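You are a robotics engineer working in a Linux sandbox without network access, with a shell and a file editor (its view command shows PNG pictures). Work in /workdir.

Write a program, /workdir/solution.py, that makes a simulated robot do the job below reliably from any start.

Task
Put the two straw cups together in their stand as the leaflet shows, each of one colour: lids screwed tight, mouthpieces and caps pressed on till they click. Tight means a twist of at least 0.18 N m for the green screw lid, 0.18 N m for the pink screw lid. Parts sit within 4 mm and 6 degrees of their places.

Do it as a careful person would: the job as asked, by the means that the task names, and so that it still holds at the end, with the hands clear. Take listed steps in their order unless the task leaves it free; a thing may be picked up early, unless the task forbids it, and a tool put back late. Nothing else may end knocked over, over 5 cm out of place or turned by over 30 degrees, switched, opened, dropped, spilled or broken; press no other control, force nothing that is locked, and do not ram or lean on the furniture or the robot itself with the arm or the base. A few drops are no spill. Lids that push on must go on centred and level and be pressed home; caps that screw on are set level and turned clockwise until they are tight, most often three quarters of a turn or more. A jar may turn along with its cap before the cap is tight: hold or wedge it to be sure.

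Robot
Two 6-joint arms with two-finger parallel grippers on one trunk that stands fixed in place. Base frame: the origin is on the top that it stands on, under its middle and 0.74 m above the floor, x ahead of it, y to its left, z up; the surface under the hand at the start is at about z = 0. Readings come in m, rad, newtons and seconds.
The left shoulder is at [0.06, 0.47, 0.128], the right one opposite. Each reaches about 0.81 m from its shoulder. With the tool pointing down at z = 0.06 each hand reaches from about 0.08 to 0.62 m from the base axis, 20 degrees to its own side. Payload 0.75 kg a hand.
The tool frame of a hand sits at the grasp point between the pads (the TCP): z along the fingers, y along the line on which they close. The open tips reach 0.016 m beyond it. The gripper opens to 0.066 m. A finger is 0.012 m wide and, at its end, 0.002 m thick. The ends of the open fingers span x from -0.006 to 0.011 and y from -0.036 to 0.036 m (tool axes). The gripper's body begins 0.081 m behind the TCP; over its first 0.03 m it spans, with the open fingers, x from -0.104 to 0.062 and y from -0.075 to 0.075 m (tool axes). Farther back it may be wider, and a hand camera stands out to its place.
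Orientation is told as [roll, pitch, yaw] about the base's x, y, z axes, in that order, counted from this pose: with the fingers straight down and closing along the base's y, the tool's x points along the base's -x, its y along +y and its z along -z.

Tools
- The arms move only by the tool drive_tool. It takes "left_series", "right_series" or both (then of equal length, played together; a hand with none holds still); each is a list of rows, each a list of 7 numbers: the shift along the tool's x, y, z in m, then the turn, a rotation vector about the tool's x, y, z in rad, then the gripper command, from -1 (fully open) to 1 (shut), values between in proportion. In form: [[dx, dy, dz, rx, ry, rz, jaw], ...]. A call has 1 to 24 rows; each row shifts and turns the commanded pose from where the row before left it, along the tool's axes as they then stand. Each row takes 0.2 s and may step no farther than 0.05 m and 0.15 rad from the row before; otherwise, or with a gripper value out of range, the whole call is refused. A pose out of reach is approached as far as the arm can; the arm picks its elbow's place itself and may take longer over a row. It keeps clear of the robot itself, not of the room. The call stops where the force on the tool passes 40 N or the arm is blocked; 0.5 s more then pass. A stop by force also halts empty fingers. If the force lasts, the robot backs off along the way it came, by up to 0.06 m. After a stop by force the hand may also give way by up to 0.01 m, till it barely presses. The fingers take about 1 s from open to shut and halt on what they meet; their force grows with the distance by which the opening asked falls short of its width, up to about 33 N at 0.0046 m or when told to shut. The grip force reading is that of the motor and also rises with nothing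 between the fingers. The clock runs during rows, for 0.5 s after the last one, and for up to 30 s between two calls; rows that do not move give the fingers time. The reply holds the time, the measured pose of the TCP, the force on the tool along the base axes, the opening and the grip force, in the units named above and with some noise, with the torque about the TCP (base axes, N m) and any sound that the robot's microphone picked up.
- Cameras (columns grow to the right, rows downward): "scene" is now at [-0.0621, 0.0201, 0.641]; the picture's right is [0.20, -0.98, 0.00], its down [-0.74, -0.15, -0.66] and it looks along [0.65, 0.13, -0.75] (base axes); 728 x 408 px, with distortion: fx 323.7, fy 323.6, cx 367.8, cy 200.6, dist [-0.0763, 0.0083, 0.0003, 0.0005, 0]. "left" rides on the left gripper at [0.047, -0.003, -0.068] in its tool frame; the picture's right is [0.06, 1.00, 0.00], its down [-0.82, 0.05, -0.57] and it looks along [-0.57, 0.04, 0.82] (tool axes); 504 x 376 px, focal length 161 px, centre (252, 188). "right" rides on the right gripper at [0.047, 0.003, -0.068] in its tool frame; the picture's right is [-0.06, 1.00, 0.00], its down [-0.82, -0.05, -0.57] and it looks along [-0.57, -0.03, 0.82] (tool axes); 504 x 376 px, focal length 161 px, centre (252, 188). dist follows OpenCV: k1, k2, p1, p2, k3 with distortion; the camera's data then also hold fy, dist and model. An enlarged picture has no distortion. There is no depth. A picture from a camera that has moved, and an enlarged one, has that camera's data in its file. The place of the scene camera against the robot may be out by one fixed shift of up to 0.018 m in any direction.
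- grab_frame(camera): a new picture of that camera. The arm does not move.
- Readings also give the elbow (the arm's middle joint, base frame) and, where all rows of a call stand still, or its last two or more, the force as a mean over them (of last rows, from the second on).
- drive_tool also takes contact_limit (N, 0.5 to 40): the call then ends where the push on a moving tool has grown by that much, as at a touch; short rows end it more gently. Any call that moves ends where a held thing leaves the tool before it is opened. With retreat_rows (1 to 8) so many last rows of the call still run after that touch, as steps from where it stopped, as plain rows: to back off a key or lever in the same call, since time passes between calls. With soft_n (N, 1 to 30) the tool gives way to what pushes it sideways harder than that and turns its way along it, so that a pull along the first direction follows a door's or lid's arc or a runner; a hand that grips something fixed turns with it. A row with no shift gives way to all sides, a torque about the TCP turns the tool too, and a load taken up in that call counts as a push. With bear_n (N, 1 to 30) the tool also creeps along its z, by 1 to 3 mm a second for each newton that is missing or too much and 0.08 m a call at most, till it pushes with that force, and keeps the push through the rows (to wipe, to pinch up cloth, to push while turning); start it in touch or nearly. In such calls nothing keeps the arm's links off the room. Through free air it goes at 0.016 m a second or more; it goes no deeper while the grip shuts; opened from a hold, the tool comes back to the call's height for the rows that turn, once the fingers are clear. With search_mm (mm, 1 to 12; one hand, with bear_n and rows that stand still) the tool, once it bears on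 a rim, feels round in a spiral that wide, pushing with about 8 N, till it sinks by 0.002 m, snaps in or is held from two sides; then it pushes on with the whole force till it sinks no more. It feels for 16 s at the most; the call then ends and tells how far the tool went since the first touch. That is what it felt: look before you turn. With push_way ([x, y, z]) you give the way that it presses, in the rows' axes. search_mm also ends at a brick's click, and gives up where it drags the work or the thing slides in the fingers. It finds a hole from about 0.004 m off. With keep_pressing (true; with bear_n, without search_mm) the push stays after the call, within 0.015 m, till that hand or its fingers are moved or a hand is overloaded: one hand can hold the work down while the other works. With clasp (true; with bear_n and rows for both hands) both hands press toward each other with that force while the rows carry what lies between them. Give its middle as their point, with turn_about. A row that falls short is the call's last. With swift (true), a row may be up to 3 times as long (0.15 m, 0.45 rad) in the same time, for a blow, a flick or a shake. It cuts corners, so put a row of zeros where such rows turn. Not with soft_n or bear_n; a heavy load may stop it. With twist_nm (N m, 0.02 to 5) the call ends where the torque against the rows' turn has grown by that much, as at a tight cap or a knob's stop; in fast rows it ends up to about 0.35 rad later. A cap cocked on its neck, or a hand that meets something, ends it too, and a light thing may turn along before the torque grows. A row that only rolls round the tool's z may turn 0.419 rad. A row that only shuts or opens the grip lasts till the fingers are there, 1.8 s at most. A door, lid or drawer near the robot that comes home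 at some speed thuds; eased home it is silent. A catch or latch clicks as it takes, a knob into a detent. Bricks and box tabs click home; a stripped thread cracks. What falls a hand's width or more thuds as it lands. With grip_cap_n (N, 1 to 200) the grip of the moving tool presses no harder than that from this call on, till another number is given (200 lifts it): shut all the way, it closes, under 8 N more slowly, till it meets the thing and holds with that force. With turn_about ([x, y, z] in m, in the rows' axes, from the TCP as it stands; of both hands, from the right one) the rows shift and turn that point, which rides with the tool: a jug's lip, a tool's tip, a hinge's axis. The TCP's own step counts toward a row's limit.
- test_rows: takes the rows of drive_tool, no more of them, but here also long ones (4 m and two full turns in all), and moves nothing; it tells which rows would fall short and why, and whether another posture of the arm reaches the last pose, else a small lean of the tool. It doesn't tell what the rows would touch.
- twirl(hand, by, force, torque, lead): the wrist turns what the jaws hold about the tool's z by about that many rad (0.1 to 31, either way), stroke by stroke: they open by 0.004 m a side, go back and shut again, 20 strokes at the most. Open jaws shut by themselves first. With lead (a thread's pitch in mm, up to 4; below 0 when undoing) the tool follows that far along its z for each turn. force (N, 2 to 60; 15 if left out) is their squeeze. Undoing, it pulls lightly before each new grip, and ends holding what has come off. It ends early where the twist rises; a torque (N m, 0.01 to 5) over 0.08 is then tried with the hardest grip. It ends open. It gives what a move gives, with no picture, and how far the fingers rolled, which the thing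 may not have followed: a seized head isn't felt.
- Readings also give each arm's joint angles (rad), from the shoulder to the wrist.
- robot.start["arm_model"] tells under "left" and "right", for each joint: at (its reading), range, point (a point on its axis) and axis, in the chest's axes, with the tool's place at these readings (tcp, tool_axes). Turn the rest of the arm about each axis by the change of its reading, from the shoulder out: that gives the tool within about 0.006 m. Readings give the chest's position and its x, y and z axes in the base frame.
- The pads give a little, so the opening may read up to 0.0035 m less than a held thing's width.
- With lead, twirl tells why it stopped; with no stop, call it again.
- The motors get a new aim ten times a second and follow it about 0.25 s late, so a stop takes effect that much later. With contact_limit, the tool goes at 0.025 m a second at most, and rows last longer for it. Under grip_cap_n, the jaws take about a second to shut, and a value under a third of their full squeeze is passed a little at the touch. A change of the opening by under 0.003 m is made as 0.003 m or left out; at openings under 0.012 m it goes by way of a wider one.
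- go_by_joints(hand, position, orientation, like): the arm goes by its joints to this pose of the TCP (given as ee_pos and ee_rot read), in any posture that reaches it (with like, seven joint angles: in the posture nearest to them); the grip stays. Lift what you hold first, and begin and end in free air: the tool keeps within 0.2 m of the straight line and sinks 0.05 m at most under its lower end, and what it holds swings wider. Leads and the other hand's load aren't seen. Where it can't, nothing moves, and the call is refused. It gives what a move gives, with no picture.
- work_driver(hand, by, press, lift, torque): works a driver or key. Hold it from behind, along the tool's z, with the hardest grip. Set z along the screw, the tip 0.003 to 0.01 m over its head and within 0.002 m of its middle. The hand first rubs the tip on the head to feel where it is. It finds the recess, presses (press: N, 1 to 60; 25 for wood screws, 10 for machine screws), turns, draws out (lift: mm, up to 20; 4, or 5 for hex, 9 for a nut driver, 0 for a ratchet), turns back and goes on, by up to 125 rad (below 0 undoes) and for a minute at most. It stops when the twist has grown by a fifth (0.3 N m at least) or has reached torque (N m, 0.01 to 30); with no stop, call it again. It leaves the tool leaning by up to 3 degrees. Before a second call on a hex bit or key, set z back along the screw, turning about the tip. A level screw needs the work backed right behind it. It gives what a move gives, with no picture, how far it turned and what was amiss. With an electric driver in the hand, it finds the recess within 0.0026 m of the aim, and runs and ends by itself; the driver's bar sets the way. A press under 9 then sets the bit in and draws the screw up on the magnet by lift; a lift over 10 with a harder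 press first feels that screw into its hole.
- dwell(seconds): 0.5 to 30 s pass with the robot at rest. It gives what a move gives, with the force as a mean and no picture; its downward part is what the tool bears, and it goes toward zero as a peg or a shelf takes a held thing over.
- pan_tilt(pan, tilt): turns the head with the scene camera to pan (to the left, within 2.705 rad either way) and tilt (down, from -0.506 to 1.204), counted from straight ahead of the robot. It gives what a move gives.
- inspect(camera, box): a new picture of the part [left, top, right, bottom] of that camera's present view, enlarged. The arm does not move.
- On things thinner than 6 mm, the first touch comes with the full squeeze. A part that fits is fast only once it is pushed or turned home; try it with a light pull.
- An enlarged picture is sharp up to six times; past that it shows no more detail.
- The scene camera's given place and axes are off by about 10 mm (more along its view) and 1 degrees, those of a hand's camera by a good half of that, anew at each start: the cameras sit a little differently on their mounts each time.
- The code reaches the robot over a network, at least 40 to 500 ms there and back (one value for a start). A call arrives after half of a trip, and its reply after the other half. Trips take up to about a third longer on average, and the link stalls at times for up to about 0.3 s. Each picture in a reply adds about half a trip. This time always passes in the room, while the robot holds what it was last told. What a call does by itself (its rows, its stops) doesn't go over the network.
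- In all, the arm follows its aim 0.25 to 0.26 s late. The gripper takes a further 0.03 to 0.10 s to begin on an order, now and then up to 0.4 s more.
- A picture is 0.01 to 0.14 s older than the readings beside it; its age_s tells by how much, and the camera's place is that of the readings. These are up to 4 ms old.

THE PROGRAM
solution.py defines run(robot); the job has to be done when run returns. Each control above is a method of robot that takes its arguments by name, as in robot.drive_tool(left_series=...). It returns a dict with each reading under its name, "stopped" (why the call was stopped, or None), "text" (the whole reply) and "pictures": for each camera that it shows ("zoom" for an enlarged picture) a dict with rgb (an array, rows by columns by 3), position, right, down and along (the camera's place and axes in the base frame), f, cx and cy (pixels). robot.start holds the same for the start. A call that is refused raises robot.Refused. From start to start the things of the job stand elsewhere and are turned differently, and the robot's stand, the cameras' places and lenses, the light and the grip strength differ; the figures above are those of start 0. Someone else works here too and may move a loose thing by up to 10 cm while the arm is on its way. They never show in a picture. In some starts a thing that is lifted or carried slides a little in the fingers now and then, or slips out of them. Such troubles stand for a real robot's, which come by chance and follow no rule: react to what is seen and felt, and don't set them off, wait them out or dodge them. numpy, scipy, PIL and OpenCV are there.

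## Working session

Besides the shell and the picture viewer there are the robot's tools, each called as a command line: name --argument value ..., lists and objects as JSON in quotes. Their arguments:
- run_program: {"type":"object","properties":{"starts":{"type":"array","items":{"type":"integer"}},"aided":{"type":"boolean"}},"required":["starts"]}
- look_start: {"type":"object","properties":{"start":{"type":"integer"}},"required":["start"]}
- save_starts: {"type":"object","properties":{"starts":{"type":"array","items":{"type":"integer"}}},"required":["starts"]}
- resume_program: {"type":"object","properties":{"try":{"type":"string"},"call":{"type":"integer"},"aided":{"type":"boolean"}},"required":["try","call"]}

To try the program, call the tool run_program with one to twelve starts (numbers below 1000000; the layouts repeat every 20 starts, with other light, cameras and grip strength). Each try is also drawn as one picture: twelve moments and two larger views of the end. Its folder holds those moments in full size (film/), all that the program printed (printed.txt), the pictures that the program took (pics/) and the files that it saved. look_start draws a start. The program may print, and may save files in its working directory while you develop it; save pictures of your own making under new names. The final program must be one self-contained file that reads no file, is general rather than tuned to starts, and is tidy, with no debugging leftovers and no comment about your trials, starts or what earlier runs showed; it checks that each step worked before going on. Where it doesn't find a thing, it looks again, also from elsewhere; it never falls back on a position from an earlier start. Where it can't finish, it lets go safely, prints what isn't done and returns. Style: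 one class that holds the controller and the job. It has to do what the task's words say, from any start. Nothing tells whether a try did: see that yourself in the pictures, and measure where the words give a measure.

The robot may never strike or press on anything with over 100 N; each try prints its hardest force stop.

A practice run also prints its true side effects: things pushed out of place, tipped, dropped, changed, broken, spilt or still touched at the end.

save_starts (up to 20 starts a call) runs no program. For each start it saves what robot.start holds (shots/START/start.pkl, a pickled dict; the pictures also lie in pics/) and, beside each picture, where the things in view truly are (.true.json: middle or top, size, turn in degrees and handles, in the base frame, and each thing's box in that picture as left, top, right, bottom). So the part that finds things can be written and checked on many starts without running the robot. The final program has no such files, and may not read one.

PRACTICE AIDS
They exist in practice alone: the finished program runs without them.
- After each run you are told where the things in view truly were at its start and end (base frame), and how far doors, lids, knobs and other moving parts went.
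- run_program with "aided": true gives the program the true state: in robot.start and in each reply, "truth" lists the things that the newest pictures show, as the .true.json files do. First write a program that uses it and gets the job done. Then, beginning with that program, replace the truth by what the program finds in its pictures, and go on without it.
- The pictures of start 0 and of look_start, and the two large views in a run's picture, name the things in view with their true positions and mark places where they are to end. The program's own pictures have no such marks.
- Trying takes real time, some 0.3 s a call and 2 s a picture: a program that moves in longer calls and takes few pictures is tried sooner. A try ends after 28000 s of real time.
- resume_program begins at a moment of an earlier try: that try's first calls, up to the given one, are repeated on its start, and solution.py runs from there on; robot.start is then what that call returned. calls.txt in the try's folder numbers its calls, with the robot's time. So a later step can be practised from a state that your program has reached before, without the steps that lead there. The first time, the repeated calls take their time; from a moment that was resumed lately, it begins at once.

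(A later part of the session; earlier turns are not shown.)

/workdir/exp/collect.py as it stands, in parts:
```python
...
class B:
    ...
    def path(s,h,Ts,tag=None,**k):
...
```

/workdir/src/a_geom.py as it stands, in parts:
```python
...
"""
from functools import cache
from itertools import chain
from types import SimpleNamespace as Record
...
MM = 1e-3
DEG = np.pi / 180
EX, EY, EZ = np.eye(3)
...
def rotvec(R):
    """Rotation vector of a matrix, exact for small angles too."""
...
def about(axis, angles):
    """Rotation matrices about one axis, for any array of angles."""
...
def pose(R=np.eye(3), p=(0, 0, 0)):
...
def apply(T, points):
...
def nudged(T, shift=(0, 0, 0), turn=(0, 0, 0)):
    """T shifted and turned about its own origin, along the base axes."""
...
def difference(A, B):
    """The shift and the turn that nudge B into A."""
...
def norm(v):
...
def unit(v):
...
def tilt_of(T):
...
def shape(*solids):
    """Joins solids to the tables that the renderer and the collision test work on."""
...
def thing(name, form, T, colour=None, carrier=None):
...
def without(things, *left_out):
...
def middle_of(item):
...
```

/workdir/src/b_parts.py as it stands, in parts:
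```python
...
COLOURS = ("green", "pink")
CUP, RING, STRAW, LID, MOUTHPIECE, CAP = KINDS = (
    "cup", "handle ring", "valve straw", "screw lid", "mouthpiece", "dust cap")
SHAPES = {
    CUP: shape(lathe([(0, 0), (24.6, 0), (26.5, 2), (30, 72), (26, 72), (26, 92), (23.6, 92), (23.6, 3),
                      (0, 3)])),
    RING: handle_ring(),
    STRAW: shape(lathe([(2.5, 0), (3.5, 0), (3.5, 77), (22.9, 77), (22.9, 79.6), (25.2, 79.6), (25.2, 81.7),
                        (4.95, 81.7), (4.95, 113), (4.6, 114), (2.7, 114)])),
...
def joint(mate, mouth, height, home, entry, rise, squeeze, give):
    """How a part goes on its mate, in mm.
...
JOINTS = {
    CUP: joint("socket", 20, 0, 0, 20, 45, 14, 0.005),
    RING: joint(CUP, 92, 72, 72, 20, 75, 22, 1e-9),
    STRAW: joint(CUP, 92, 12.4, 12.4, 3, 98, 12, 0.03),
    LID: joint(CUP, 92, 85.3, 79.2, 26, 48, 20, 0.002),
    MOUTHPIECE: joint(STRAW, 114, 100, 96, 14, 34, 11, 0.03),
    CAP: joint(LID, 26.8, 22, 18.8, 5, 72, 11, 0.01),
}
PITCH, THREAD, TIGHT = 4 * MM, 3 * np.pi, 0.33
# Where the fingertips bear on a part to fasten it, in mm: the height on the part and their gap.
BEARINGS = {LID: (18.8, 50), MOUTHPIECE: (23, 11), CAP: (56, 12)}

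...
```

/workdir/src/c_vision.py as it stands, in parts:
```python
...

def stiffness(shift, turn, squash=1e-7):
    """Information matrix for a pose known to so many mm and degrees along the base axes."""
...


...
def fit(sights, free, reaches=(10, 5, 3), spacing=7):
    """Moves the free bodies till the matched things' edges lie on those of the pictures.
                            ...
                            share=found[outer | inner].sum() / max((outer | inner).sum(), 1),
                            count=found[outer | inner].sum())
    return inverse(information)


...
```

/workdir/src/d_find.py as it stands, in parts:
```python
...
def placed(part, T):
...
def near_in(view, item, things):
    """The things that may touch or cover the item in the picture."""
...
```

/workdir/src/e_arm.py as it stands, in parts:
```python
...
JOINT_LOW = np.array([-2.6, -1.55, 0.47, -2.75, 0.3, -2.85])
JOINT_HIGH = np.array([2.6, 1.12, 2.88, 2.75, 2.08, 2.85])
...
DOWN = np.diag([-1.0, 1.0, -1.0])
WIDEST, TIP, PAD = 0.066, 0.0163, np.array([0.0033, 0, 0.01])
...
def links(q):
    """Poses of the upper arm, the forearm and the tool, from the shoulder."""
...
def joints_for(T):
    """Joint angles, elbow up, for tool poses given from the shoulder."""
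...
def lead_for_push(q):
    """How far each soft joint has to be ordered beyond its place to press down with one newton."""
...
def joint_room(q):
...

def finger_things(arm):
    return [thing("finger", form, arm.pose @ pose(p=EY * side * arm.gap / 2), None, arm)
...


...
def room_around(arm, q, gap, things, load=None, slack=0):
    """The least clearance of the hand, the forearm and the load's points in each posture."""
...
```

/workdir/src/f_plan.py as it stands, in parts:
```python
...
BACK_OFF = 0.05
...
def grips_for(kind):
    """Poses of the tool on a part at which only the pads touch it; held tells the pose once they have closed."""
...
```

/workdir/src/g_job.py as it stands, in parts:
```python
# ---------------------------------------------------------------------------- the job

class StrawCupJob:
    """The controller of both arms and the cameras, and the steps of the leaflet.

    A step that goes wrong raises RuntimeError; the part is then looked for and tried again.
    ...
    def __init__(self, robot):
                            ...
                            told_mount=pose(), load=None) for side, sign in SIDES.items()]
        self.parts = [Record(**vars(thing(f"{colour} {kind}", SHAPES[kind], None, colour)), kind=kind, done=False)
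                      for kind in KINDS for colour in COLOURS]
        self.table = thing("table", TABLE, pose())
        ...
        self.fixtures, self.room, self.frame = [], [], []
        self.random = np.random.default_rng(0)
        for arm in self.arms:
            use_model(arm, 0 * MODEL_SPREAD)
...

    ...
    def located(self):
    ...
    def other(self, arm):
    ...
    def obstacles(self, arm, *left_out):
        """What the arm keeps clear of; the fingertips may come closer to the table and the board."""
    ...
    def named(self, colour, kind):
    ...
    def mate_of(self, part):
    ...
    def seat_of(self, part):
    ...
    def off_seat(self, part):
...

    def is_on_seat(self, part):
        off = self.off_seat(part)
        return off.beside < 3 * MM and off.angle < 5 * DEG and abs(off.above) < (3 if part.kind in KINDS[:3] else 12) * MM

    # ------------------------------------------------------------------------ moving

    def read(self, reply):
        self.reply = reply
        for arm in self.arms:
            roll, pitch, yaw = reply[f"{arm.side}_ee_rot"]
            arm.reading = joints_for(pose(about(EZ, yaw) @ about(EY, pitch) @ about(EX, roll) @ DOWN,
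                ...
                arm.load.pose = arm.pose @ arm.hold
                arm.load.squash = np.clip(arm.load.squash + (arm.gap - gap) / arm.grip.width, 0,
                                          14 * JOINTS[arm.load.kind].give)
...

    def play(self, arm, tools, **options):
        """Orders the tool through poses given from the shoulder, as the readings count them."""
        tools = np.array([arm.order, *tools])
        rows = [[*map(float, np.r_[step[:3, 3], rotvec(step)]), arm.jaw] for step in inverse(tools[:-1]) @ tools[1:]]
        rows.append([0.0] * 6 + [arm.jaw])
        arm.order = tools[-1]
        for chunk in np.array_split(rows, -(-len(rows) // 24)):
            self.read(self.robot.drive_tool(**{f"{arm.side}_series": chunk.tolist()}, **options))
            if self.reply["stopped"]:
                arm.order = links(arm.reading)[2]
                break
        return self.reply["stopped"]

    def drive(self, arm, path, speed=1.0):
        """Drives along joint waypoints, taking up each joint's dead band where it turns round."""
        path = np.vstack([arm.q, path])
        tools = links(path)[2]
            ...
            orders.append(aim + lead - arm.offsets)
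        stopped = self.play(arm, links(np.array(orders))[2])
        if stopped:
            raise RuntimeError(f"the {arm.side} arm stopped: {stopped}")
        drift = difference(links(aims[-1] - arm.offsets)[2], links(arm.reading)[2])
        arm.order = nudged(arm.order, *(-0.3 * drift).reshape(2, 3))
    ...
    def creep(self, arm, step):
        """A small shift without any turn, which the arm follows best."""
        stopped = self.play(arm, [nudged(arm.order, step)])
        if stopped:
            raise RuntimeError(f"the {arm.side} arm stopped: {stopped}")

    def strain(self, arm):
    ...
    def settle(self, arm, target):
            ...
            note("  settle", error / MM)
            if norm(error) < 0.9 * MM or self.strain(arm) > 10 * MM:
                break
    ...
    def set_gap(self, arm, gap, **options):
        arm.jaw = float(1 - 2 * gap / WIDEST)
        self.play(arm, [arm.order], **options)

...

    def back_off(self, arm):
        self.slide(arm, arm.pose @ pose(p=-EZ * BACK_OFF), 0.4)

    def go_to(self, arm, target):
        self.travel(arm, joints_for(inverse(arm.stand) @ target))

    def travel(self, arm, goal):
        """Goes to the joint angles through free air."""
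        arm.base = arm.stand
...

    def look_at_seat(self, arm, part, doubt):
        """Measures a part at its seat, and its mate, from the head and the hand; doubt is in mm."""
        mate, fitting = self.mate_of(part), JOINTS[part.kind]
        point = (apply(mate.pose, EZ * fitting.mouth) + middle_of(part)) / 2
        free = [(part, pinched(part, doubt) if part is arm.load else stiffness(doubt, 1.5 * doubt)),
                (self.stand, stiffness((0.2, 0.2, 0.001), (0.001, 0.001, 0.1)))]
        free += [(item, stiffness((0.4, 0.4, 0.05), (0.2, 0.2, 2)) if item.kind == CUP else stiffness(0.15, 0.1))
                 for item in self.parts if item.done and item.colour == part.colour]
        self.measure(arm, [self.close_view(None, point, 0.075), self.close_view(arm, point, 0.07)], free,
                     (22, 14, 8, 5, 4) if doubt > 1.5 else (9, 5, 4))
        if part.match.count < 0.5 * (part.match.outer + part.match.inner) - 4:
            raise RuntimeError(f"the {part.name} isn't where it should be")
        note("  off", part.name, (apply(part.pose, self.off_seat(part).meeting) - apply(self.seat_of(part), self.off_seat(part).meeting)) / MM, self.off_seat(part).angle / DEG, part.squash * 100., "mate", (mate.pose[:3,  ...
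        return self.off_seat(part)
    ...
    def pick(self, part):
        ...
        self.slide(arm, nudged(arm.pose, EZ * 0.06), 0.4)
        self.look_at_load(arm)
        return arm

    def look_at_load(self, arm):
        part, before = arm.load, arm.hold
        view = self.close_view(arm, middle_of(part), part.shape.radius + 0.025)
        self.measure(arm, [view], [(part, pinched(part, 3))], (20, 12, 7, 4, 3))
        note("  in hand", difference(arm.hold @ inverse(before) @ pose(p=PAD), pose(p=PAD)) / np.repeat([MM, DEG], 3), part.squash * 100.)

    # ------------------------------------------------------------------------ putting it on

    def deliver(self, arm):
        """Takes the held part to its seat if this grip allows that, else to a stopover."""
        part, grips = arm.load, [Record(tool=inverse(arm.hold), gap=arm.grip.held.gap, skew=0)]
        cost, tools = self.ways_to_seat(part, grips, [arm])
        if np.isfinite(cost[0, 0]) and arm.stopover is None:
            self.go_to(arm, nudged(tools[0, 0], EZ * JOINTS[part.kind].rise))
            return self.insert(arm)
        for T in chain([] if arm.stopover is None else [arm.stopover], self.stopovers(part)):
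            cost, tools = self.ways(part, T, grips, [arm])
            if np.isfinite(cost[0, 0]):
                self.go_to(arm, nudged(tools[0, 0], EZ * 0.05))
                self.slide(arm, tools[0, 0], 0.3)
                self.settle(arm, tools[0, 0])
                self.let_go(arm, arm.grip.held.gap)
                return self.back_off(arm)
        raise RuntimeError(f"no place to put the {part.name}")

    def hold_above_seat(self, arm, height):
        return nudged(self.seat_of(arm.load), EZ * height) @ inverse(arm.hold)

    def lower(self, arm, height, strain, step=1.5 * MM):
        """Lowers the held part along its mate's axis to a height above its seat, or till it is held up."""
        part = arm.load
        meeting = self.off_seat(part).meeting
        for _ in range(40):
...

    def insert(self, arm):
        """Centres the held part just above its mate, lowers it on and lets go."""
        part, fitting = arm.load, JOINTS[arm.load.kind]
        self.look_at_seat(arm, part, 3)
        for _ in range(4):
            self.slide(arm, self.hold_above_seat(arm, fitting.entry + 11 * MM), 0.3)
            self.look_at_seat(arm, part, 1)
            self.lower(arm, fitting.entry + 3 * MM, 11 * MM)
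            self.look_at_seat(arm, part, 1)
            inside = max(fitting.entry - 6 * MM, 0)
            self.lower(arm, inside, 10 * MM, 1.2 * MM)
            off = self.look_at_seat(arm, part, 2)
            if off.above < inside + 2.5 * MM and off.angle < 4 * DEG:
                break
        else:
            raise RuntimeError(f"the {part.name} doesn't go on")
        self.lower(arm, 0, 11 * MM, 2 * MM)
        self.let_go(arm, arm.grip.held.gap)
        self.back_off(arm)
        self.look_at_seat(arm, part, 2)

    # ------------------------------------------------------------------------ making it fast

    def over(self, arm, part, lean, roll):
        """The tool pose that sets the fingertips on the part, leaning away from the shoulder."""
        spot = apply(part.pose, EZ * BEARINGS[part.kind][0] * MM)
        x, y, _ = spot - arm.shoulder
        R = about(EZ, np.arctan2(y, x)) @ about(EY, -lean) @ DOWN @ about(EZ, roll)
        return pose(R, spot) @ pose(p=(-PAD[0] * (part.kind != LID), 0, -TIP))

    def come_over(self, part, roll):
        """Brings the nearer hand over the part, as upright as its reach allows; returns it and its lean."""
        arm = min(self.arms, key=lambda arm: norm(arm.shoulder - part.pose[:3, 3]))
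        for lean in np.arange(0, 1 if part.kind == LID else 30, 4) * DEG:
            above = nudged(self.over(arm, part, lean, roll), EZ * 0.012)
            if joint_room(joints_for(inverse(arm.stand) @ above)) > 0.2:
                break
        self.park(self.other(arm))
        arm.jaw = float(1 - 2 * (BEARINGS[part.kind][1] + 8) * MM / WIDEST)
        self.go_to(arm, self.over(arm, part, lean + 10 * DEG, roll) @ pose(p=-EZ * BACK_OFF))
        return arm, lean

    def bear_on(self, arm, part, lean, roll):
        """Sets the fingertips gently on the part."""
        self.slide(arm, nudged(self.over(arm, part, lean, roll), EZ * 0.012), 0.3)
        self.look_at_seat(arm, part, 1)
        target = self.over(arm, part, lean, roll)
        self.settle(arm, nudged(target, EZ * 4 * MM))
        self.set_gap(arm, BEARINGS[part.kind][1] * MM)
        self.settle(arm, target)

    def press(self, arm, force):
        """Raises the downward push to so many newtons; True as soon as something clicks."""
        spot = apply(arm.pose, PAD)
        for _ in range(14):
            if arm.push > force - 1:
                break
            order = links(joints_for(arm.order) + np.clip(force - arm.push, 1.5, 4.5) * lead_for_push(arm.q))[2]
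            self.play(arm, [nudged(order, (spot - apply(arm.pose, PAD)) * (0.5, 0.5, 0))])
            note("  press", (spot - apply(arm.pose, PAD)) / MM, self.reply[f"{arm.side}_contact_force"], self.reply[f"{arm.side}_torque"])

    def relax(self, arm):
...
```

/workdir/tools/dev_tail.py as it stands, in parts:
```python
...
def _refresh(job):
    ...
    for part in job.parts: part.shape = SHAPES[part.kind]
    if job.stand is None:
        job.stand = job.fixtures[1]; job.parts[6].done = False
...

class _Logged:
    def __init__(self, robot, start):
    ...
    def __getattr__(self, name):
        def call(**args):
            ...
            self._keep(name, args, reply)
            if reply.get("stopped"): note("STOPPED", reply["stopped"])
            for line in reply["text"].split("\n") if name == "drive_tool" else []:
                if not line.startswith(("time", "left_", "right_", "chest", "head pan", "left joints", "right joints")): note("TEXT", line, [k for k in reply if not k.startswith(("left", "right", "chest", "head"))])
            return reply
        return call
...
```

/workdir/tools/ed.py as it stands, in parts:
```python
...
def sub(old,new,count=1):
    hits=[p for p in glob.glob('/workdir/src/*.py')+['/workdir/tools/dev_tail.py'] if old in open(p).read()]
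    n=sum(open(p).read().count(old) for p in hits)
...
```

```bash
cd /workdir && python3 - <<'E'
import sys; sys.path.insert(0,'tools')
from ed import *
sub("MOUTHPIECE: joint(STRAW, 114, 100, 96,","MOUTHPIECE: joint(STRAW, 114, 100, 95,")
sub("CAP: joint(LID, 26.8, 22, 18.8, 5, 72,","CAP: joint(LID, 26.8, 23, 18.8, 4, 62,")
sub("PITCH, THREAD, TIGHT = 4 * MM, 3 * np.pi, 0.33","PITCH, THREAD = 4 * MM, 3 * np.pi\nTIGHT = 0.31  # N m: the 0.18 that are asked for, and a margin for the wrist's friction and noise")
sub("MOUTHPIECE: (23, 11)","MOUTHPIECE: (23.5, 10.5)")
sub("""        self.parts = [Record(**vars(thing(f"{colour} {kind}", SHAPES[kind], None, colour)), kind=kind, done=False)
                      for kind in KINDS for colour in COLOURS]""","""        self.parts = [Record(**vars(thing(f"{colour} {kind}", SHAPES[kind], None, colour)),
                             kind=kind, done=False, tries=0) for kind in KINDS for colour in COLOURS]""")
sub("from functools import cache\n","from contextlib import suppress\nfrom functools import cache\n")
put("    is_on_seat",'''
    def is_on_seat(self, part):
        off, travel = self.off_seat(part), JOINTS[part.kind].travel
        return off.beside < 3 * MM and off.angle < (8 if travel and part.kind != LID else 4) * DEG and (
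            -travel - 3 * MM < off.above < 2.5 * MM)

    def lift_for(self, part):
        """How far the part has to be lifted to come free of whatever it may stand in."""
        return max(0.05, JOINTS[part.kind].rise * (tilt_of(part.pose) < 30 * DEG))
''')
put("    play",'''
    def play(self, arm, tools, **options):
        """Orders the tool through poses given from the shoulder, as the readings count them."""
        tools = np.array([*tools, tools[-1]])
        for chunk in np.array_split(tools, -(-len(tools) // 24)):
            rows = [[*map(float, np.r_[step[:3, 3], rotvec(step), arm.jaw])]
                    for step in inverse(np.array([arm.order, *chunk[:-1]])) @ chunk]
            try:
                self.read(self.robot.drive_tool(**{f"{arm.side}_series": rows}, **options))
            except self.robot.Refused as refusal:
                raise RuntimeError(f"the {arm.side} arm refused: {refusal}") from refusal
            if self.reply["stopped"]:
                arm.order = links(arm.reading)[2]
                raise RuntimeError(self.reply["stopped"])
            arm.order = chunk[-1]
''')
sub('''        stopped = self.play(arm, links(np.array(orders))[2])
        if stopped:
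            raise RuntimeError(f"the {arm.side} arm stopped: {stopped}")
''','''        self.play(arm, links(np.array(orders))[2])
''')
sub('''        stopped = self.play(arm, [nudged(arm.order, step)])
        if stopped:
            raise RuntimeError(f"the {arm.side} arm stopped: {stopped}")
''','''        self.play(arm, [nudged(arm.order, step)])
''')
sub("if norm(error) < 0.9 * MM or self.strain(arm) > 10 * MM:","if norm(error * (1, 1, 0.6)) < 0.9 * MM or self.strain(arm) > 11 * MM:")
sub("""        arm.jaw = float(1 - 2 * gap / WIDEST)
        self.play(arm, [arm.order], **options)""","""        arm.jaw = jaw_for(gap)
        self.play(arm, [arm.order] * 2, **options)""")
sub("def finger_things(arm):","def jaw_for(gap):\n    return max(1 - 2 * gap / WIDEST, -1.0)\n\n\ndef finger_things(arm):")
put("    back_off",'''
    def back_off(self, arm):
        """Draws the fingers back, leaning the hand as far as the arm's reach demands."""
        axis = unit(np.cross(arm.pose[:3, 3] - arm.shoulder, EZ))
        targets = [nudged(arm.pose, turn=axis * lean * DEG) @ pose(p=-EZ * BACK_OFF) for lean in (0, 5, 10, 15, -8)]
        rooms = joint_room(joints_for(inverse(arm.base) @ targets))
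        self.slide(arm, targets[np.argmax(np.minimum(rooms, min(joint_room(arm.q), 0) - 0.03))], 0.4)
''')
put("    measure",'''
    def measure(self, arm, views, part, prior, doubt, also_free=()):
        """Fits the hand and the part to the pictures; False if they don't show the part about there.

        prior is the information on the part's pose at a doubt of 1.
        """
        def fit_all(reaches):
            fit([(view, marks, self.robot_in(view)) for view in views],
                [(arm, stiffness(1.2, 0.2)), (part, prior / doubt ** 2), *also_free], reaches)

        marks = self.fixtures + self.located()
        fit_all((22, 14, 8, 5, 4) if doubt > 1.5 else (9, 5, 4))
        if not borne_out(part, 0.78, 0.55):
            note("  WIDER", part.name, part.match.outline, part.match.outer, part.match.detail, part.match.inner)
            trials = [part]
            for step in 7 * self.random.normal(size=(24, 7)) @ np.linalg.cholesky(inverse(prior)).T:
                trials.append(Record(**{**vars(part), "pose": nudged(part.pose, step[:3], step[3:6])}))
                fit([(view, trials[-1:], near_in(view, part, self.scenery(view, part))) for view in views],
                    [(trials[-1], prior / 25)], (30, 22, 14, 8, 5, 4))
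            best = max(trials, key=lambda trial: trial.match.worth)
            part.pose, part.squash = best.pose, best.squash
            fit_all((9, 5, 4))
        arm.base = arm.pose @ inverse(links(arm.q)[2])
        if arm.load:
            arm.hold = inverse(arm.pose) @ arm.load.pose
        note("  measure", difference(arm.pose, arm.stand @ links(arm.q)[2]) / np.repeat([MM, DEG], 3), part.name, part.match.outline, part.match.outer, part.match.detail, part.match.inner, *[note("m", v, marks, self.robot_in(v)) or "" for v in views])
        return borne_out(part, 0.6, 0.4)
''')
put("    look_at_seat",'''
    def look_at_seat(self, arm, part, doubt):
        """Measures a part at its seat, and all that is under it, from the head and the hand."""
        point = (apply(self.mate_of(part).pose, EZ * JOINTS[part.kind].mouth) + middle_of(part)) / 2
        views = [self.close_view(None, point, 0.075), self.close_view(arm, point, 0.07)]
        below = [(item, stiffness((0.4, 0.4, 0.05), (0.2, 0.2, 2)) if item.kind == CUP else stiffness(0.15, 0.1))
                 for item in self.parts if item.done and item.colour == part.colour]
        below.append((self.stand, stiffness((0.2, 0.2, 0.001), (0.001, 0.001, 0.1))))
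        if not self.measure(arm, views, part, pinched(part) if part is arm.load else stiffness(1, 1.5), doubt, below):
            raise RuntimeError(f"the {part.name} isn't where it should be")
        note("  off", part.name, (apply(part.pose, self.off_seat(part).meeting) - apply(self.seat_of(part), self.off_seat(part).meeting)) / MM, self.off_seat(part).angle / DEG, part.squash * 100., "mate", (self.mate_of(part).pose[:3, 3] - self.board.pose[:3, 3]) / MM, tilt_of(self.mate_of(part).pose) / DEG)
        return self.off_seat(part)
''')
put("pinched",'''
def pinched(item):
    """Information matrix for a held part, which can slide and pivot between the pads."""
    hand, change = item.carrier.pose, np.eye(7)
    change[:3, :3] = change[3:6, 3:6] = hand[:3, :3].T
    change[:3, 3:6] = hand[:3, :3].T @ np.cross(np.eye(3), item.pose[:3, 3] - apply(hand, PAD))
    return change.T @ stiffness((1, 0.4, 1), (0.8, 2, 0.8), JOINTS[item.kind].give) @ change
''')
sub("def stiffness(shift, turn, squash=1e-7):","def stiffness(shift, turn, squash=1e-8):")
sub("""                            count=found[outer | inner].sum())
    return inverse(information)
""",'''                            count=found[outer | inner].sum(),
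                            worth=np.sum(found[outer] - 0.6) + 0.6 * np.sum(found[inner] - 0.5))
    return inverse(information)


def borne_out(item, outline, detail):
    """Whether about these shares of a fitted thing's outline and inner edges were found."""
    match = item.match
    return (match.outline - outline) * match.outer > -3 and (match.detail - detail) * match.inner > -6
''')
put("    survey",'''
    def loose_parts(self):
        return [part for part in self.parts if not part.done and not part.carrier]

    def survey(self):
        for arm in self.arms:
            self.park(arm)
        self.take_stock(self.overview(), self.loose_parts())

    def search(self, part):
        """Looks for a part with the hands' cameras, outward and then back toward the shoulders."""
        for radius, roll, lean in ((0.22, 0, 0), (0.58, 2.7, 0.3)):
            for arm in self.arms:
                for waist in np.array([-110, -75, -50, -25, 10, 55]) * DEG * arm.sign:
                    q = joints_for(pose(about(EZ, waist)) @ pose(about(EY, -lean) @ DOWN @ about(EZ, roll * arm.sign),
                                                                 (radius, 0, 0.11)))
                    if part.pose is None and room_around(arm, q[None], arm.gap, self.obstacles(arm))[0] > 0.025:
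                        self.travel(arm, q)
                        self.take_stock(self.hand_view(arm), [item for item in self.parts if item.pose is None])
                self.park(arm)
        if part.pose is None:
            raise RuntimeError(f"the {part.name} is nowhere to be seen")
''')
put("    plan",'''
    def plan(self, part, aside=False):
        """The arm, the grip and the tool pose for taking the part, and a stopover if it needs one."""
        grips = grips_for(part.kind)
        own, holds = np.array([grip.cost for grip in grips]), [grip.held for grip in grips]
        taking, tools = self.ways(part, part.pose, grips, self.arms, self.lift_for(part))
        taking += own + self.random.uniform(0, 0.3 * max(part.tries - 2, 0), taking.shape)
        seating, _ = self.ways_to_seat(part, holds, self.arms, 0.1)
        best, stopover = taking + (np.inf if aside else seating), None
        for T in self.stopovers(part):
            if best.min() <= taking.min() + (5 if stopover is None else 7):
                break
            there, _ = self.ways(part, T, holds, self.arms)
            total = taking + there + min((own + there + seating).min(), 30 + 10 * tilt_of(T)) + 3
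            if total.min() < best.min():
                best, stopover = total, T
        if np.isinf(best.min()):
            return None
        a, g = np.unravel_index(best.argmin(), best.shape)
        note("plan", part.name, self.arms[a].side, best.min(), own[g], taking[a, g], seating[a, g], "tilt", 180 - tilt_of(tools[a, g]) / DEG, 180 - tilt_of(holds[g].tool) / DEG, "" if stopover is None else ("STOPOVER", stopover[:3, 3], tilt_of(stopover) / DEG), grips[g].width / MM, grips[g].gap / MM, grips[g].skew)
        return Record(part=part, arm=self.arms[a], grip=grips[g], tool=tools[a, g], stopover=stopover, failures=0)

    def fetch(self, part):
        """Picks up the part or, where another one is in the way, that one."""
        nearby = [item for item in without(self.loose_parts(), part)
                  if item.pose is not None and norm(middle_of(item) - middle_of(part)) < 0.09]
        for item in [part] + sorted(nearby, key=lambda item: norm(middle_of(item) - middle_of(part))):
            errand = self.plan(item, aside=item is not part)
            if errand:
                return self.pick(errand)
        raise RuntimeError(f"no hand can get at the {part.name}")
''')
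put("    pick",'''
    def pick(self, errand):
        part, arm, grip = errand.part, errand.arm, errand.grip
        on_part = inverse(part.pose) @ errand.tool
        arm.jaw = jaw_for(grip.gap)
        self.go_to(arm, errand.tool @ pose(p=-EZ * BACK_OFF))
        view = self.hand_view(arm)
        self.measure(arm, [view], part, stiffness((2, 2, 0.6), (2, 2, 4)), 1.5)
        tool = part.pose @ on_part
        moved = difference(tool, errand.tool)
        note("  pick moved", moved / np.repeat([MM, DEG], 3))
        if not borne_out(part, 0.72, 0.2) or norm(moved[:3]) > 7 * MM or norm(moved[3:]) > 12 * DEG:
            part.pose = None
            self.take_stock(view, [part])
            raise RuntimeError(f"the {part.name} has moved")
        self.slide(arm, tool @ pose(p=-EZ * 0.02))
        self.slide(arm, tool @ pose(p=-EZ * 0.004), 0.25)
        self.settle(arm, nudged(tool, EZ * MM))
        self.set_gap(arm, 0, grip_cap_n=JOINTS[part.kind].squeeze)
        note("  gripped", arm.gap / MM, grip.width / MM, self.reply[f"{arm.side}_grasp_force"])
        if not 0.5 * grip.width < arm.gap < grip.width + 3 * MM:
            raise RuntimeError(f"the fingers missed the {part.name}")
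        arm.load, arm.hold, arm.errand, part.carrier = part, inverse(grip.held.tool), errand, arm
        part.squash = np.clip(1 - (arm.gap + 1.3 * MM) / grip.width, 0, 14 * JOINTS[part.kind].give)
        self.slide(arm, nudged(arm.pose, EZ * self.lift_for(part)), 0.4)
        return arm
''')
sub("(arm.gap - gap) / arm.grip.width","(arm.gap - gap) / arm.errand.grip.width")
put("    look_at_load",'''
    def look_at_load(self, arm):
        part = arm.load
        view = self.close_view(arm, middle_of(part), part.shape.radius + 0.025)
        if not self.measure(arm, [view], part, pinched(part), 3):
            raise RuntimeError(f"the {part.name} isn't in the fingers as it should be")
        note("  in hand", difference(arm.hold @ arm.errand.grip.held.tool @ pose(p=PAD), pose(p=PAD)) / np.repeat([MM, DEG], 3), part.squash * 100.)
''')
put("    deliver",'''
    def deliver(self, arm):
        """Takes the held part to its seat if this grip allows that, else to a stopover."""
        self.look_at_load(arm)
        part, errand = arm.load, arm.errand
        holds = [Record(tool=inverse(arm.hold), gap=errand.grip.held.gap, skew=0)]
        cost, tools = self.ways_to_seat(part, holds, [arm])
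        if np.isfinite(cost[0, 0]) and errand.stopover is None:
            self.go_to(arm, nudged(tools[0, 0], EZ * JOINTS[part.kind].rise))
            return self.insert(arm)
        for T in chain([] if errand.stopover is None else [errand.stopover], self.stopovers(part)):
            cost, tools = self.ways(part, nudged(T, EZ * 2 * MM), holds, [arm])
            if np.isfinite(cost[0, 0]):
                return self.put_down(arm, nudged(tools[0, 0], -EZ * 2 * MM))
        return self.put_down(arm, errand.tool)

    def put_down(self, arm, tool):
        note("put down", arm.load.name, tool[:3, 3] / MM)
        self.go_to(arm, nudged(tool, EZ * 0.05))
        self.slide(arm, nudged(tool, EZ * 5 * MM), 0.3)
        self.settle(arm, tool)
        self.let_go(arm, arm.errand.grip.held.gap)
        self.back_off(arm)
''')
put("    lower",'''
    def lower(self, arm, height, step):
        """Lowers the held part along its mate's axis to a height above its seat, or till it is held up."""
        part, heights = arm.load, [np.inf, np.inf]
        meeting = self.off_seat(part).meeting
        for _ in range(40):
            error = apply(self.seat_of(part), meeting) + EZ * height - apply(part.pose, meeting)
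            heights.append(-error[2])
            stalled = heights[-3] - heights[-1] < 0.6 * step and self.strain(arm) > 10 * MM
            note("  lower", error / MM, self.strain(arm) / MM, self.reply[f"{arm.side}_contact_force"])
            if heights[-1] < 0.6 * MM or stalled or arm.push > 12 or self.strain(arm) > 16 * MM:
                break
            self.creep(arm, np.r_[0.8 * error[:2], -step * (norm(error[:2]) < 1.5 * MM)])
''')
put("    insert",'''
    def insert(self, arm):
        """Centres the held part just above its mate, lowers it on and lets go."""
        part, fitting = arm.load, JOINTS[arm.load.kind]
        inside = max(fitting.entry - 6 * MM, 0)
        off = self.look_at_seat(arm, part, 3)
        for _ in range(4):
            if off.angle > 10 * DEG:
                raise RuntimeError(f"the {part.name} has turned in the fingers")
            self.slide(arm, self.hold_above_seat(arm, fitting.entry + 12 * MM), 0.3)
            for height, step in ((fitting.entry + 3 * MM, 1.8 * MM), (inside, 1.2 * MM), (0, 2 * MM)):
                off = self.look_at_seat(arm, part, 1.5)
                if off.angle > 3 * DEG or off.beside > 4 * MM or step == 2 * MM and off.above > inside + 2.2 * MM:
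                    break
                self.lower(arm, height, step)
            else:
                self.let_go(arm, arm.errand.grip.held.gap)
                self.back_off(arm)
                return self.look_at_seat(arm, part, 2)
        raise RuntimeError(f"the {part.name} doesn't go on")
''')
s=open('src/g_job.py').read()
a=s.index("    # ------------------------------------------------------------------------ making it fast")
s=s[:a]+'''    # ------------------------------------------------------------------------ making it fast

    def over(self, arm, part, lean, roll):
        """The tool pose that sets the fingertips on the part, leaning away from the shoulder."""
        spot = np.r_[self.seat_of(part)[:2, 3], part.pose[2, 3] + BEARINGS[part.kind][0] * MM]
        x, y, _ = spot - arm.shoulder
        R = about(EZ, np.arctan2(y, x)) @ about(EY, -lean) @ DOWN @ about(EZ, roll)
        return pose(R, spot) @ pose(p=(-PAD[0] * (part.kind != LID), 0, -TIP))

    def come_over(self, part, roll):
        """Brings the nearer hand over the part, as upright as its reach allows; returns it and its lean."""
        arm = min(self.arms, key=lambda arm: norm(arm.shoulder - part.pose[:3, 3]))
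        for lean in np.arange(0, 1 if part.kind == LID else 30, 4) * DEG:
            above = nudged(self.over(arm, part, lean, roll), EZ * 0.012)
            if joint_room(joints_for(inverse(arm.stand) @ above)) > 0.2:
                break
        self.park(self.other(arm))
        arm.jaw = jaw_for((BEARINGS[part.kind][1] + 8) * MM)
        self.go_to(arm, self.over(arm, part, lean + 10 * DEG, roll) @ pose(p=-EZ * BACK_OFF))
        self.look_at_seat(arm, part, 2)
        return arm, lean

    def bear_on(self, arm, part, lean, roll):
        """Sets the fingertips gently on the part."""
        self.slide(arm, nudged(self.over(arm, part, lean, roll), EZ * 0.012), 0.3)
        self.look_at_seat(arm, part, 1.5)
        target = self.over(arm, part, lean, roll)
        self.settle(arm, nudged(target, EZ * 4 * MM))
        self.set_gap(arm, BEARINGS[part.kind][1] * MM, grip_cap_n=28)
        self.settle(arm, target)

    def press(self, arm, force, place):
        """Raises the downward push to so many newtons, or till something clicks, keeping the hand over its place."""
        for _ in range(16):
            if arm.push > force - 1 or self.clicked:
                break
            order = links(joints_for(arm.order) + np.clip(force - arm.push, 1.5, 4) * lead_for_push(arm.q))[2]
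            self.play(arm, [nudged(order, (apply(place, PAD) - apply(arm.pose, PAD)) * (0.5, 0.5, 0))])
            note("  press", (apply(place, PAD) - apply(arm.pose, PAD)) / MM, self.reply[f"{arm.side}_contact_force"], arm.gap / MM)

    def relax(self, arm):
        """Takes all strain off the joints."""
        slack = difference(links(arm.reading)[2], arm.order)
        self.play(arm, [nudged(arm.order, *(slack * share).reshape(2, 3)) for share in (0.33, 0.67, 1)])

    def roll(self, arm, angle, pitch=0.0):
        """Turns the hand clockwise, following a thread of that pitch."""
        angles = np.linspace(0, angle, 2 + int(abs(angle) / 0.3))[1:]
        self.play(arm, [nudged(arm.order @ pose(about(EZ, a)), -EZ * pitch * a / 2 / np.pi) for a in angles])
        note("  roll", arm.q[5], arm.twist, arm.push)

    def look_at_handles(self, colour):
        """Finds how the cup has turned with its ring; returns the clockwise turn that sets the handles straight."""
        ring = self.named(colour, RING)
        view = self.close_view(None, middle_of(ring), 0.08)
        trials = [placed(ring, nudged(ring.pose, turn=EZ * angle * DEG)) for angle in range(0, 180, 10)]
        for trial in trials:
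            fit([(view, [trial], self.scenery(view, ring))], [(trial, stiffness(0.3, (0.2, 0.2, 6)))], (14, 6, 4))
        ring.pose = max(trials, key=lambda trial: (trial.match.outline - 0.6) * trial.match.outer).pose
        note("  handles", difference(ring.pose, self.seat_of(ring))[5] / DEG, [round((t.match.outline - 0.6) * t.match.outer) for t in trials])
        return difference(ring.pose, self.seat_of(ring))[5]

    def tighten(self, arm):
        """Turns on in small steps, pressing so that the cup doesn't turn along; True once the lid is tight."""
        place = arm.pose
        while arm.twist < TIGHT and arm.q[5] < JOINT_HIGH[5] - 0.1:
            self.press(arm, 27 if arm.twist < 0.12 else 31, place)
            self.roll(arm, 0.09 if arm.twist < 0.12 else 0.05)
        return arm.twist >= TIGHT

    def screw_on(self, lid):
        """Runs the lid down its thread in strokes, tightens it, and turns the cup till the handles are straight."""
        first, last = JOINT_LOW[5] + 0.1, JOINT_HIGH[5] - 0.05
        arm, lean = self.come_over(lid, first)
        loose = THREAD * np.clip(1.25 + self.off_seat(lid).above / JOINTS[LID].travel, 0, 1)
        for _ in range(4):
            self.bear_on(arm, lid, lean, first)
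            self.set_gap(arm, 0)
            self.press(arm, 11, arm.pose)
            stroke = min(loose, last - first)
            self.roll(arm, stroke, PITCH)
            loose, lid.pose = loose - stroke, nudged(lid.pose, -EZ * PITCH * stroke / 2 / np.pi)
            is_tight = self.tighten(arm)
            self.relax(arm)
            if is_tight:
                break
            self.set_gap(arm, BEARINGS[LID][1] * MM)
            self.slide(arm, nudged(arm.pose, EZ * 0.012), 0.3)
            self.roll(arm, first - arm.q[5])
            self.look_at_handles(lid.colour)
        else:
            raise RuntimeError(f"the {lid.name} doesn't get tight")
        for _ in range(4):
            askew = self.look_at_handles(lid.colour)
            if abs(askew) < 1.2 * DEG:
                break
            self.roll(arm, askew - np.pi * np.sign(askew) * (abs(arm.q[5] + askew) > JOINT_HIGH[5]))
        self.set_gap(arm, BEARINGS[LID][1] * MM)
        self.back_off(arm)
        if self.look_at_seat(arm, lid, 2).above > 1.5 * MM - JOINTS[LID].travel:
            raise RuntimeError(f"the {lid.name} hasn't gone down its thread")

    def press_home(self, part):
        arm, lean = self.come_over(part, 0)
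        self.bear_on(arm, part, lean, 0)
        self.press(arm, 33, self.over(arm, part, lean, 0))
        self.relax(arm)
        self.set_gap(arm, 0.024)
        self.back_off(arm)
        off = self.look_at_seat(arm, part, 3)
        if off.above + JOINTS[part.kind].travel > (2.5 if self.clicked else 1) * MM:
            raise RuntimeError(f"the {part.name} hasn't clicked")

    # ------------------------------------------------------------------------ the steps

    def prepare(self):
        for arm in self.arms:
            self.park(arm)
        self.take_stock(self.find_workplace(), self.parts)
        for arm in self.arms:
            self.learn_arm(arm)

    def advance(self, part):
        """One go at a part: finds it, puts it on and makes it fast."""
        self.clicked = False
        holder = next((arm for arm in self.arms if arm.load), None)
        if not holder:
            self.survey()
            if part.pose is None:
                self.search(part)
        if holder or not self.is_on_seat(part):
            self.deliver(holder or self.fetch(part))
        if part.pose is not None and self.is_on_seat(part):
            checkpoint(self)
            if part.kind == LID:
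                self.screw_on(part)
            elif part.kind in BEARINGS and not self.clicked:
                self.press_home(part)
            part.done, part.carrier = True, None if part.kind == CUP else self.named(part.colour, CUP)

    def recover(self, arm):
        """Brings a hand back into free air after a setback."""
        part = arm.load
        if part and arm.gap > 0.45 * arm.errand.grip.width:
            arm.errand.failures += 1
            off = self.off_seat(part)
            if off.beside < 0.03 and off.above < JOINTS[part.kind].rise - 0.01:
                self.slide(arm, nudged(arm.pose, EZ * (JOINTS[part.kind].rise - off.above)), 0.3)
            if arm.errand.failures > 2:
                self.put_down(arm, nudged(arm.errand.tool, EZ * 2 * MM))
        elif part or room_around(arm, arm.q[None], arm.gap, self.obstacles(arm))[0] < 0.015:
            self.relax(arm)
            self.let_go(arm, arm.gap + 0.016)
            self.back_off(arm)
            if part and self.off_seat(part).beside < 0.03:
                part.pose = self.seat_of(part)
                try:
                    self.look_at_seat(arm, part, 3)
                except RuntimeError:
                    part.pose = None
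            elif part:
                part.pose = None

    def next_part(self):
        """The first part in the leaflet's order that isn't done, unless its cup has been given up."""
        given_up = {part.colour for part in self.parts if not part.done and part.tries >= TRIES}
        return next((part for part in self.parts if not part.done and part.colour not in given_up), None)

    def run(self):
        self.prepare()
        while part := self.next_part():
            checkpoint(self)
            part.tries += 1
            try:
                self.advance(part)
            except RuntimeError as setback:
                note("TROUBLE", setback)
                for arm in self.arms:
                    with suppress(RuntimeError):
                        self.recover(arm)
        for arm in self.arms:
            with suppress(RuntimeError):
                if arm.load:
                    self.put_down(arm, arm.errand.tool)
                self.park(arm)
        note("handles", [self.look_at_handles(c) / DEG for c in COLOURS if self.named(c, RING).done])
        for part in self.parts:
            if not part.done:
                print(f"Not done: the {part.name}.")


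def run(robot):
    StrawCupJob(robot).run()
'''
open('src/g_job.py','w').write(s)
sub("""# ---------------------------------------------------------------------------- the job
""","""# ---------------------------------------------------------------------------- the job

TRIES = 7

""")
sub("""        self.reply = reply
""","""        self.reply = reply
        self.clicked |= any(sound in str(reply.get("heard")) for sound in ("snap", "click"))
""")
sub("""        self.random = np.random.default_rng(0)
""","""        self.random, self.clicked = np.random.default_rng(0), False
""")
s=open('tools/dev_tail.py').read()
a,b=s.index("    if job.stand is None:"),s.index("class _Logged")
s=s[:a]+"    for k, v in vars(fresh).items(): vars(job).setdefault(k, v)\n\n\n"+s[b:]
a,b=s.index('            if reply.get("stopped")'),s.index("            return reply")
s=s[:a]+'''            if reply.get("heard"): note("HEARD", reply["heard"])\n'''+s[b:]
open('tools/dev_tail.py','w').write(s)
E
cat > tools/n.sh <<'E'
#!/bin/bash
# n.sh RUN FROM TO [exclude-regex]
sed 's/  */ /g' /workdir/runs/$1/notes.txt | awk -F'[[ ]' -v a=$2 -v b=$3 '!/^\[/ || ($2>=a && $2<=b)' | grep -Ev "${4:-settle|slid|lower}" | cut -c1-170
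E
chmod +x tools/n.sh; ./build.py resume=021_start1:611
```

```text
1868 lines
```

resume_program --try "021_start1" --call 611 --aided true

```text
start 1: the program ran to its end; ended at 1136 s after 267 calls; force stops 0; side effects: none; picture: runs/026_start1/film.png
truly, at the start (base frame, m): green cup middle [0.116, 0.27, 0.046], turned 154.0 degrees; green handle ring middle [0.298, 0.379, 0.033], turned 167.0 degrees; green valve straw middle [0.273, 0.29, 0.027], turned -33.0 degrees; pink cup middle [0.211, 0.153, 0.055], turned -170.0 degrees; pink handle ring middle [0.388, -0.235, 0.039], turned -90.0 degrees; pink valve straw middle [0.488, -0.218, 0.057], turned 110.0 degrees; green screw lid middle [0.187, 0.035, 0.023], turned -75.0 degrees; green mouthpiece middle [0.211, 0.222, 0.017], turned -75.0 degrees; green dust cap middle [0.499, 0.395, 0.022], turned -19.0 degrees; pink screw lid middle [0.225, -0.24, 0.023], turned -90.0 degrees; pink mouthpiece middle [0.235, -0.07, 0.017], turned -59.0 degrees; pink dust cap middle [0.145, -0.091, 0.022], turned -18.0 degrees; white cup stand middle [0.31, 0.05, 0.024], turned -90.0 degrees; straw cup board middle [0.31, 0.05, 0.044], turned -90.0 degrees; straw cup leaflet middle [0.59, 0.079, 0.133], turned -89.0 degrees
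truly, at the end (base frame, m): green cup middle [0.31, 0.118, 0.065], turned 164.0 degrees; green handle ring middle [0.31, 0.118, 0.074], turned 90.0 degrees; pink cup middle [0.39, 0.004, 0.038], turned 23.0 degrees; pink handle ring middle [0.39, -0.006, 0.039], turned -174.0 degrees; pink valve straw middle [0.393, -0.019, 0.038], turned 8.0 degrees; green screw lid middle [0.31, 0.118, 0.111], turned 128.0 degrees; green dust cap middle [0.31, 0.118, 0.145], turned 60.0 degrees; pink screw lid middle [0.395, -0.042, 0.04], turned 5.0 degrees; pink mouthpiece middle [0.308, -0.039, 0.037], turned -88.0 degrees; pink dust cap middle [0.145, -0.091, 0.022], turned -18.0 degrees; yellow t-shirt middle [0.286, 0.668, 0.032], its own corners (two of the hem, then the upper outer ends) [[0.29, 0.589, 0.001], [0.282, 0.661, 0.001], [0.384, 0.717, 0.001], [0.209, 0.613, 0.001]], the middle of its top edge [0.309, 0.752, 0.005], 21% lying open
Not done: the pink mouthpiece.
Not done: the pink dust cap.
```

```bash
cd /workdir; tools/n.sh 026_start1 660 2000 'settle|slid|lower|measure' | head -100
```

```text
[662 o15] off green mouthpiece [-0.16 0.15 -1.07] 0.34 0.00 mate [-0.11 68.83 32.52] 0.23
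[665 o17] off green mouthpiece [-0.05 -0.04 -1.07] 0.56 0.00 mate [-0.12 68.96 32.52] 0.19
[676 o17] press [-0.12 0.1 0.72] (-0.10 -0.10 4.00) 10.40
[677 o17] press [-0.44 -0.33 1.9 ] (0.30 -0.10 6.00) 10.60
[678 o17] HEARD snap
[678 o17] press [-0.12 -0.84 5.41] (-0.60 1.20 8.10) 10.80
[683 o19] off green mouthpiece [ 0.1 -0.25 -4.92] 0.44 0.00 mate [-0.33 69.43 32.52] 0.17
[683 o19] checkpoint 875.80
[688 o20] plan pink mouthpiece right 1.23 0.30 0.73 0.50 tilt 23.27 60.00 17.00 30.00 0
[690 o21] pick moved [-0.09 -0.5 0.38 2.15 -3.7 1.74]
[699 o21] gripped 11.00 17.00 10.30
[701 o22] in hand [-0.49 -0.73 -0.44 3.01 -3.2 -1.67] 31.91
[705 o24] off pink mouthpiece [ 0.7 1.53 35.84] 0.70 30.06 mate [ -0.72 -68.2 31.95] 0.78
[708 o26] off pink mouthpiece [ 0.08 0.49 25.04] 0.17 0.25 mate [ -0.88 -68.07 31.9 ] 0.68
[716 o28] off pink mouthpiece [-0.82 0.28 15.9 ] 0.55 0.00 mate [ -0.92 -67.91 31.89] 0.63
[725 o30] off pink mouthpiece [0.72 0.11 8.72] 0.72 0.00 mate [ -0.82 -67.98 31.89] 0.62
[732 o32] off pink mouthpiece [0.36 0.14 7.1 ] 1.45 0.00 mate [ -0.87 -67.83 31.9 ] 0.54
[732 o32] checkpoint 937.40
[737 o32] found pink mouthpiece [302.44 -28.95 151.74] 2.64 False 0.32 0.00 1.00
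[737 o33] plan pink mouthpiece right 0.13 0.00 0.05 0.08 tilt 8.54 10.00 17.00 30.00 0
[739 o34] pick moved [ 0.29 -0.91 -0.11 -0.91 -0.78 -0.41]
[744 o34] gripped 15.80 17.00 9.60
[746 o35] in hand [ 1.25 -1.42 -4.04 0.56 -1.66 0.02] 0.00
[749 o35] WIDER pink mouthpiece 0.25 8 0.67 30
[749 o37] off pink mouthpiece [-0.86 -0.36 52.19] 25.90 4.14 mate [ 1.98 -68.67 31.95] 0.57
[749 o37] TROUBLE the pink mouthpiece has turned in the fingers
[749 o37] checkpoint 963.50
[750 o37] WIDER pink mouthpiece 0.52 23 0.53 19
[750 o38] in hand [ 1.64 -1.47 -5.01 0.7 -2.13 1.32] 0.00
[753 o38] WIDER pink mouthpiece 0.17 12 0.78 27
[753 o40] TROUBLE the pink mouthpiece isn't where it should be
[753 o40] checkpoint 968.60
[754 o41] in hand [ 4.73 -0.6 -6.2 -0.28 2.5 -3.39] 1.88
[757 o43] off pink mouthpiece [-1.07 -0.87 30.41] 0.04 5.99 mate [ 4.01 -69.28 31.86] 1.25
[760 o45] off pink mouthpiece [-0.3 -0.6 28.7] 0.35 4.77 mate [ 3.97 -69.54 31.79] 1.08
[768 o47] off pink mouthpiece [-0.08 0.66 16.52] 0.39 4.23 mate [ 4.27 -69.45 31.79] 1.07
[776 o49] off pink mouthpiece [-0.41 1.08 8.21] 0.51 3.75 mate [ 4.59 -69.85 31.78] 1.23
[780 o49] HEARD thud
[783 o49] WIDER pink mouthpiece 0.10 21 0.48 66
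[783 o51] TROUBLE the pink mouthpiece isn't where it should be
[786 o51] checkpoint 1005.90
[791 o52] plan pink mouthpiece right 0.45 0.00 0.22 0.23 tilt 36.81 40.00 17.00 30.00 0
[793 o52] WIDER pink mouthpiece 0.00 16 0.25 4
[793 o53] pick moved [-35.17 -19.99 -8.91 28.79 -14.64 -16.92]
[793 o53] found pink mouthpiece [453.88 -20.54 9.13] 91.48 False 0.93 0.02 0.50
[793 o54] TROUBLE the pink mouthpiece has moved
[793 o54] checkpoint 1018.00
[798 o54] found pink mouthpiece [445.56 -21.57 7.93] 96.49 False 0.94 0.02 0.42
[798 o55] TROUBLE no hand can get at the pink mouthpiece
[798 o55] checkpoint 1023.90
[802 o55] found pink mouthpiece [444.73 -21.5 8.91] 97.47 False 0.94 0.02 0.44
[802 o56] TROUBLE no hand can get at the pink mouthpiece
[802 o56] checkpoint 1023.90
[806 o56] found pink mouthpiece [434.8 -41.64 13.53] 84.38 False 0.96 0.00 0.33
[806 o57] plan green dust cap left 0.67 0.00 0.18 0.49 tilt 28.66 60.00 44.40 57.40 0
[808 o57] WIDER green dust cap 0.03 37 0.38 8
[808 o58] pick moved [ 4.06 -32.34 -0.73 -28.29 19.75 -7.32]
[808 o58] found green dust cap [496.07 327.2 23.89] 89.75 True 0.96 0.01 0.93
[808 o59] TROUBLE the green dust cap has moved
[811 o59] checkpoint 1040.00
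[816 o59] found pink mouthpiece [429.23 -51.27 17.86] 86.77 False 0.93 0.00 0.36
[816 o60] plan green dust cap left 0.88 0.00 0.21 0.67 tilt 22.13 70.00 44.40 57.40 0
[818 o61] pick moved [ 2.56 1.55 -0.93 -1.12 -0.3 1.01]
[822 o61] gripped 42.90 44.40 9.30
[824 o62] in hand [ 1.23 -0.46 -2.13 -0.22 0.35 -0.13] 1.10
[827 o62] WIDER green dust cap 0.68 111 0.33 70
[827 o64] off green dust cap [-2.67 0.35 64.14] 3.48 0.46 mate [-0.49 68.84 98.18] 0.60
[830 o66] off green dust cap [-0.54 -0.58 15.91] 0.42 0.67 mate [-0.46 68.8 98.22] 0.66
[838 o68] off green dust cap [-0.07 0.5 4.92] 0.51 0.47 mate [-0.52 68.75 98.1 ] 0.69
[844 o70] off green dust cap [-0.22 -0.17 0.66] 0.49 0.63 mate [-0.37 68.77 98. ] 0.71
[849 o72] off green dust cap [ 0.03 0.37 -2.47] 1.60 0.00 mate [-0.56 68.69 98.07] 0.60
[849 o72] checkpoint 1089.40
[853 o72] WIDER green dust cap 0.69 75 0.66 148
[853 o74] off green dust cap [-0.04 0.21 -3.19] 1.29 0.00 mate [-0.19 68.65 97.95] 0.68
[856 o74] WIDER green dust cap 0.71 56 0.72 141
[856 o76] off green dust cap [-0.5 0.09 -4.37] 0.08 0.00 mate [-0.08 68.75 97.89] 0.66
[870 o76] HEARD snap
[875 o78] off green dust cap [-0.32 0.23 -5.06] 0.56 0.00 mate [-0.05 68.64 97.9 ] 0.67
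[877 o78] handles -0.26 (45 45 -57 -55 -55 -54 -35 -22 4 4 8 7 6 2 -20 -38 -45 45)
[878 o78] handles 76.17 (-67 -72 -73 -68 -42 -25 -24 -17 -17 -19 -21 -32 -45 -62 -71 -71 -69 -64)
[878 o78] handles (-0.26 76.17)
[878 o78] cpu 37.22 sim 1134.50
```

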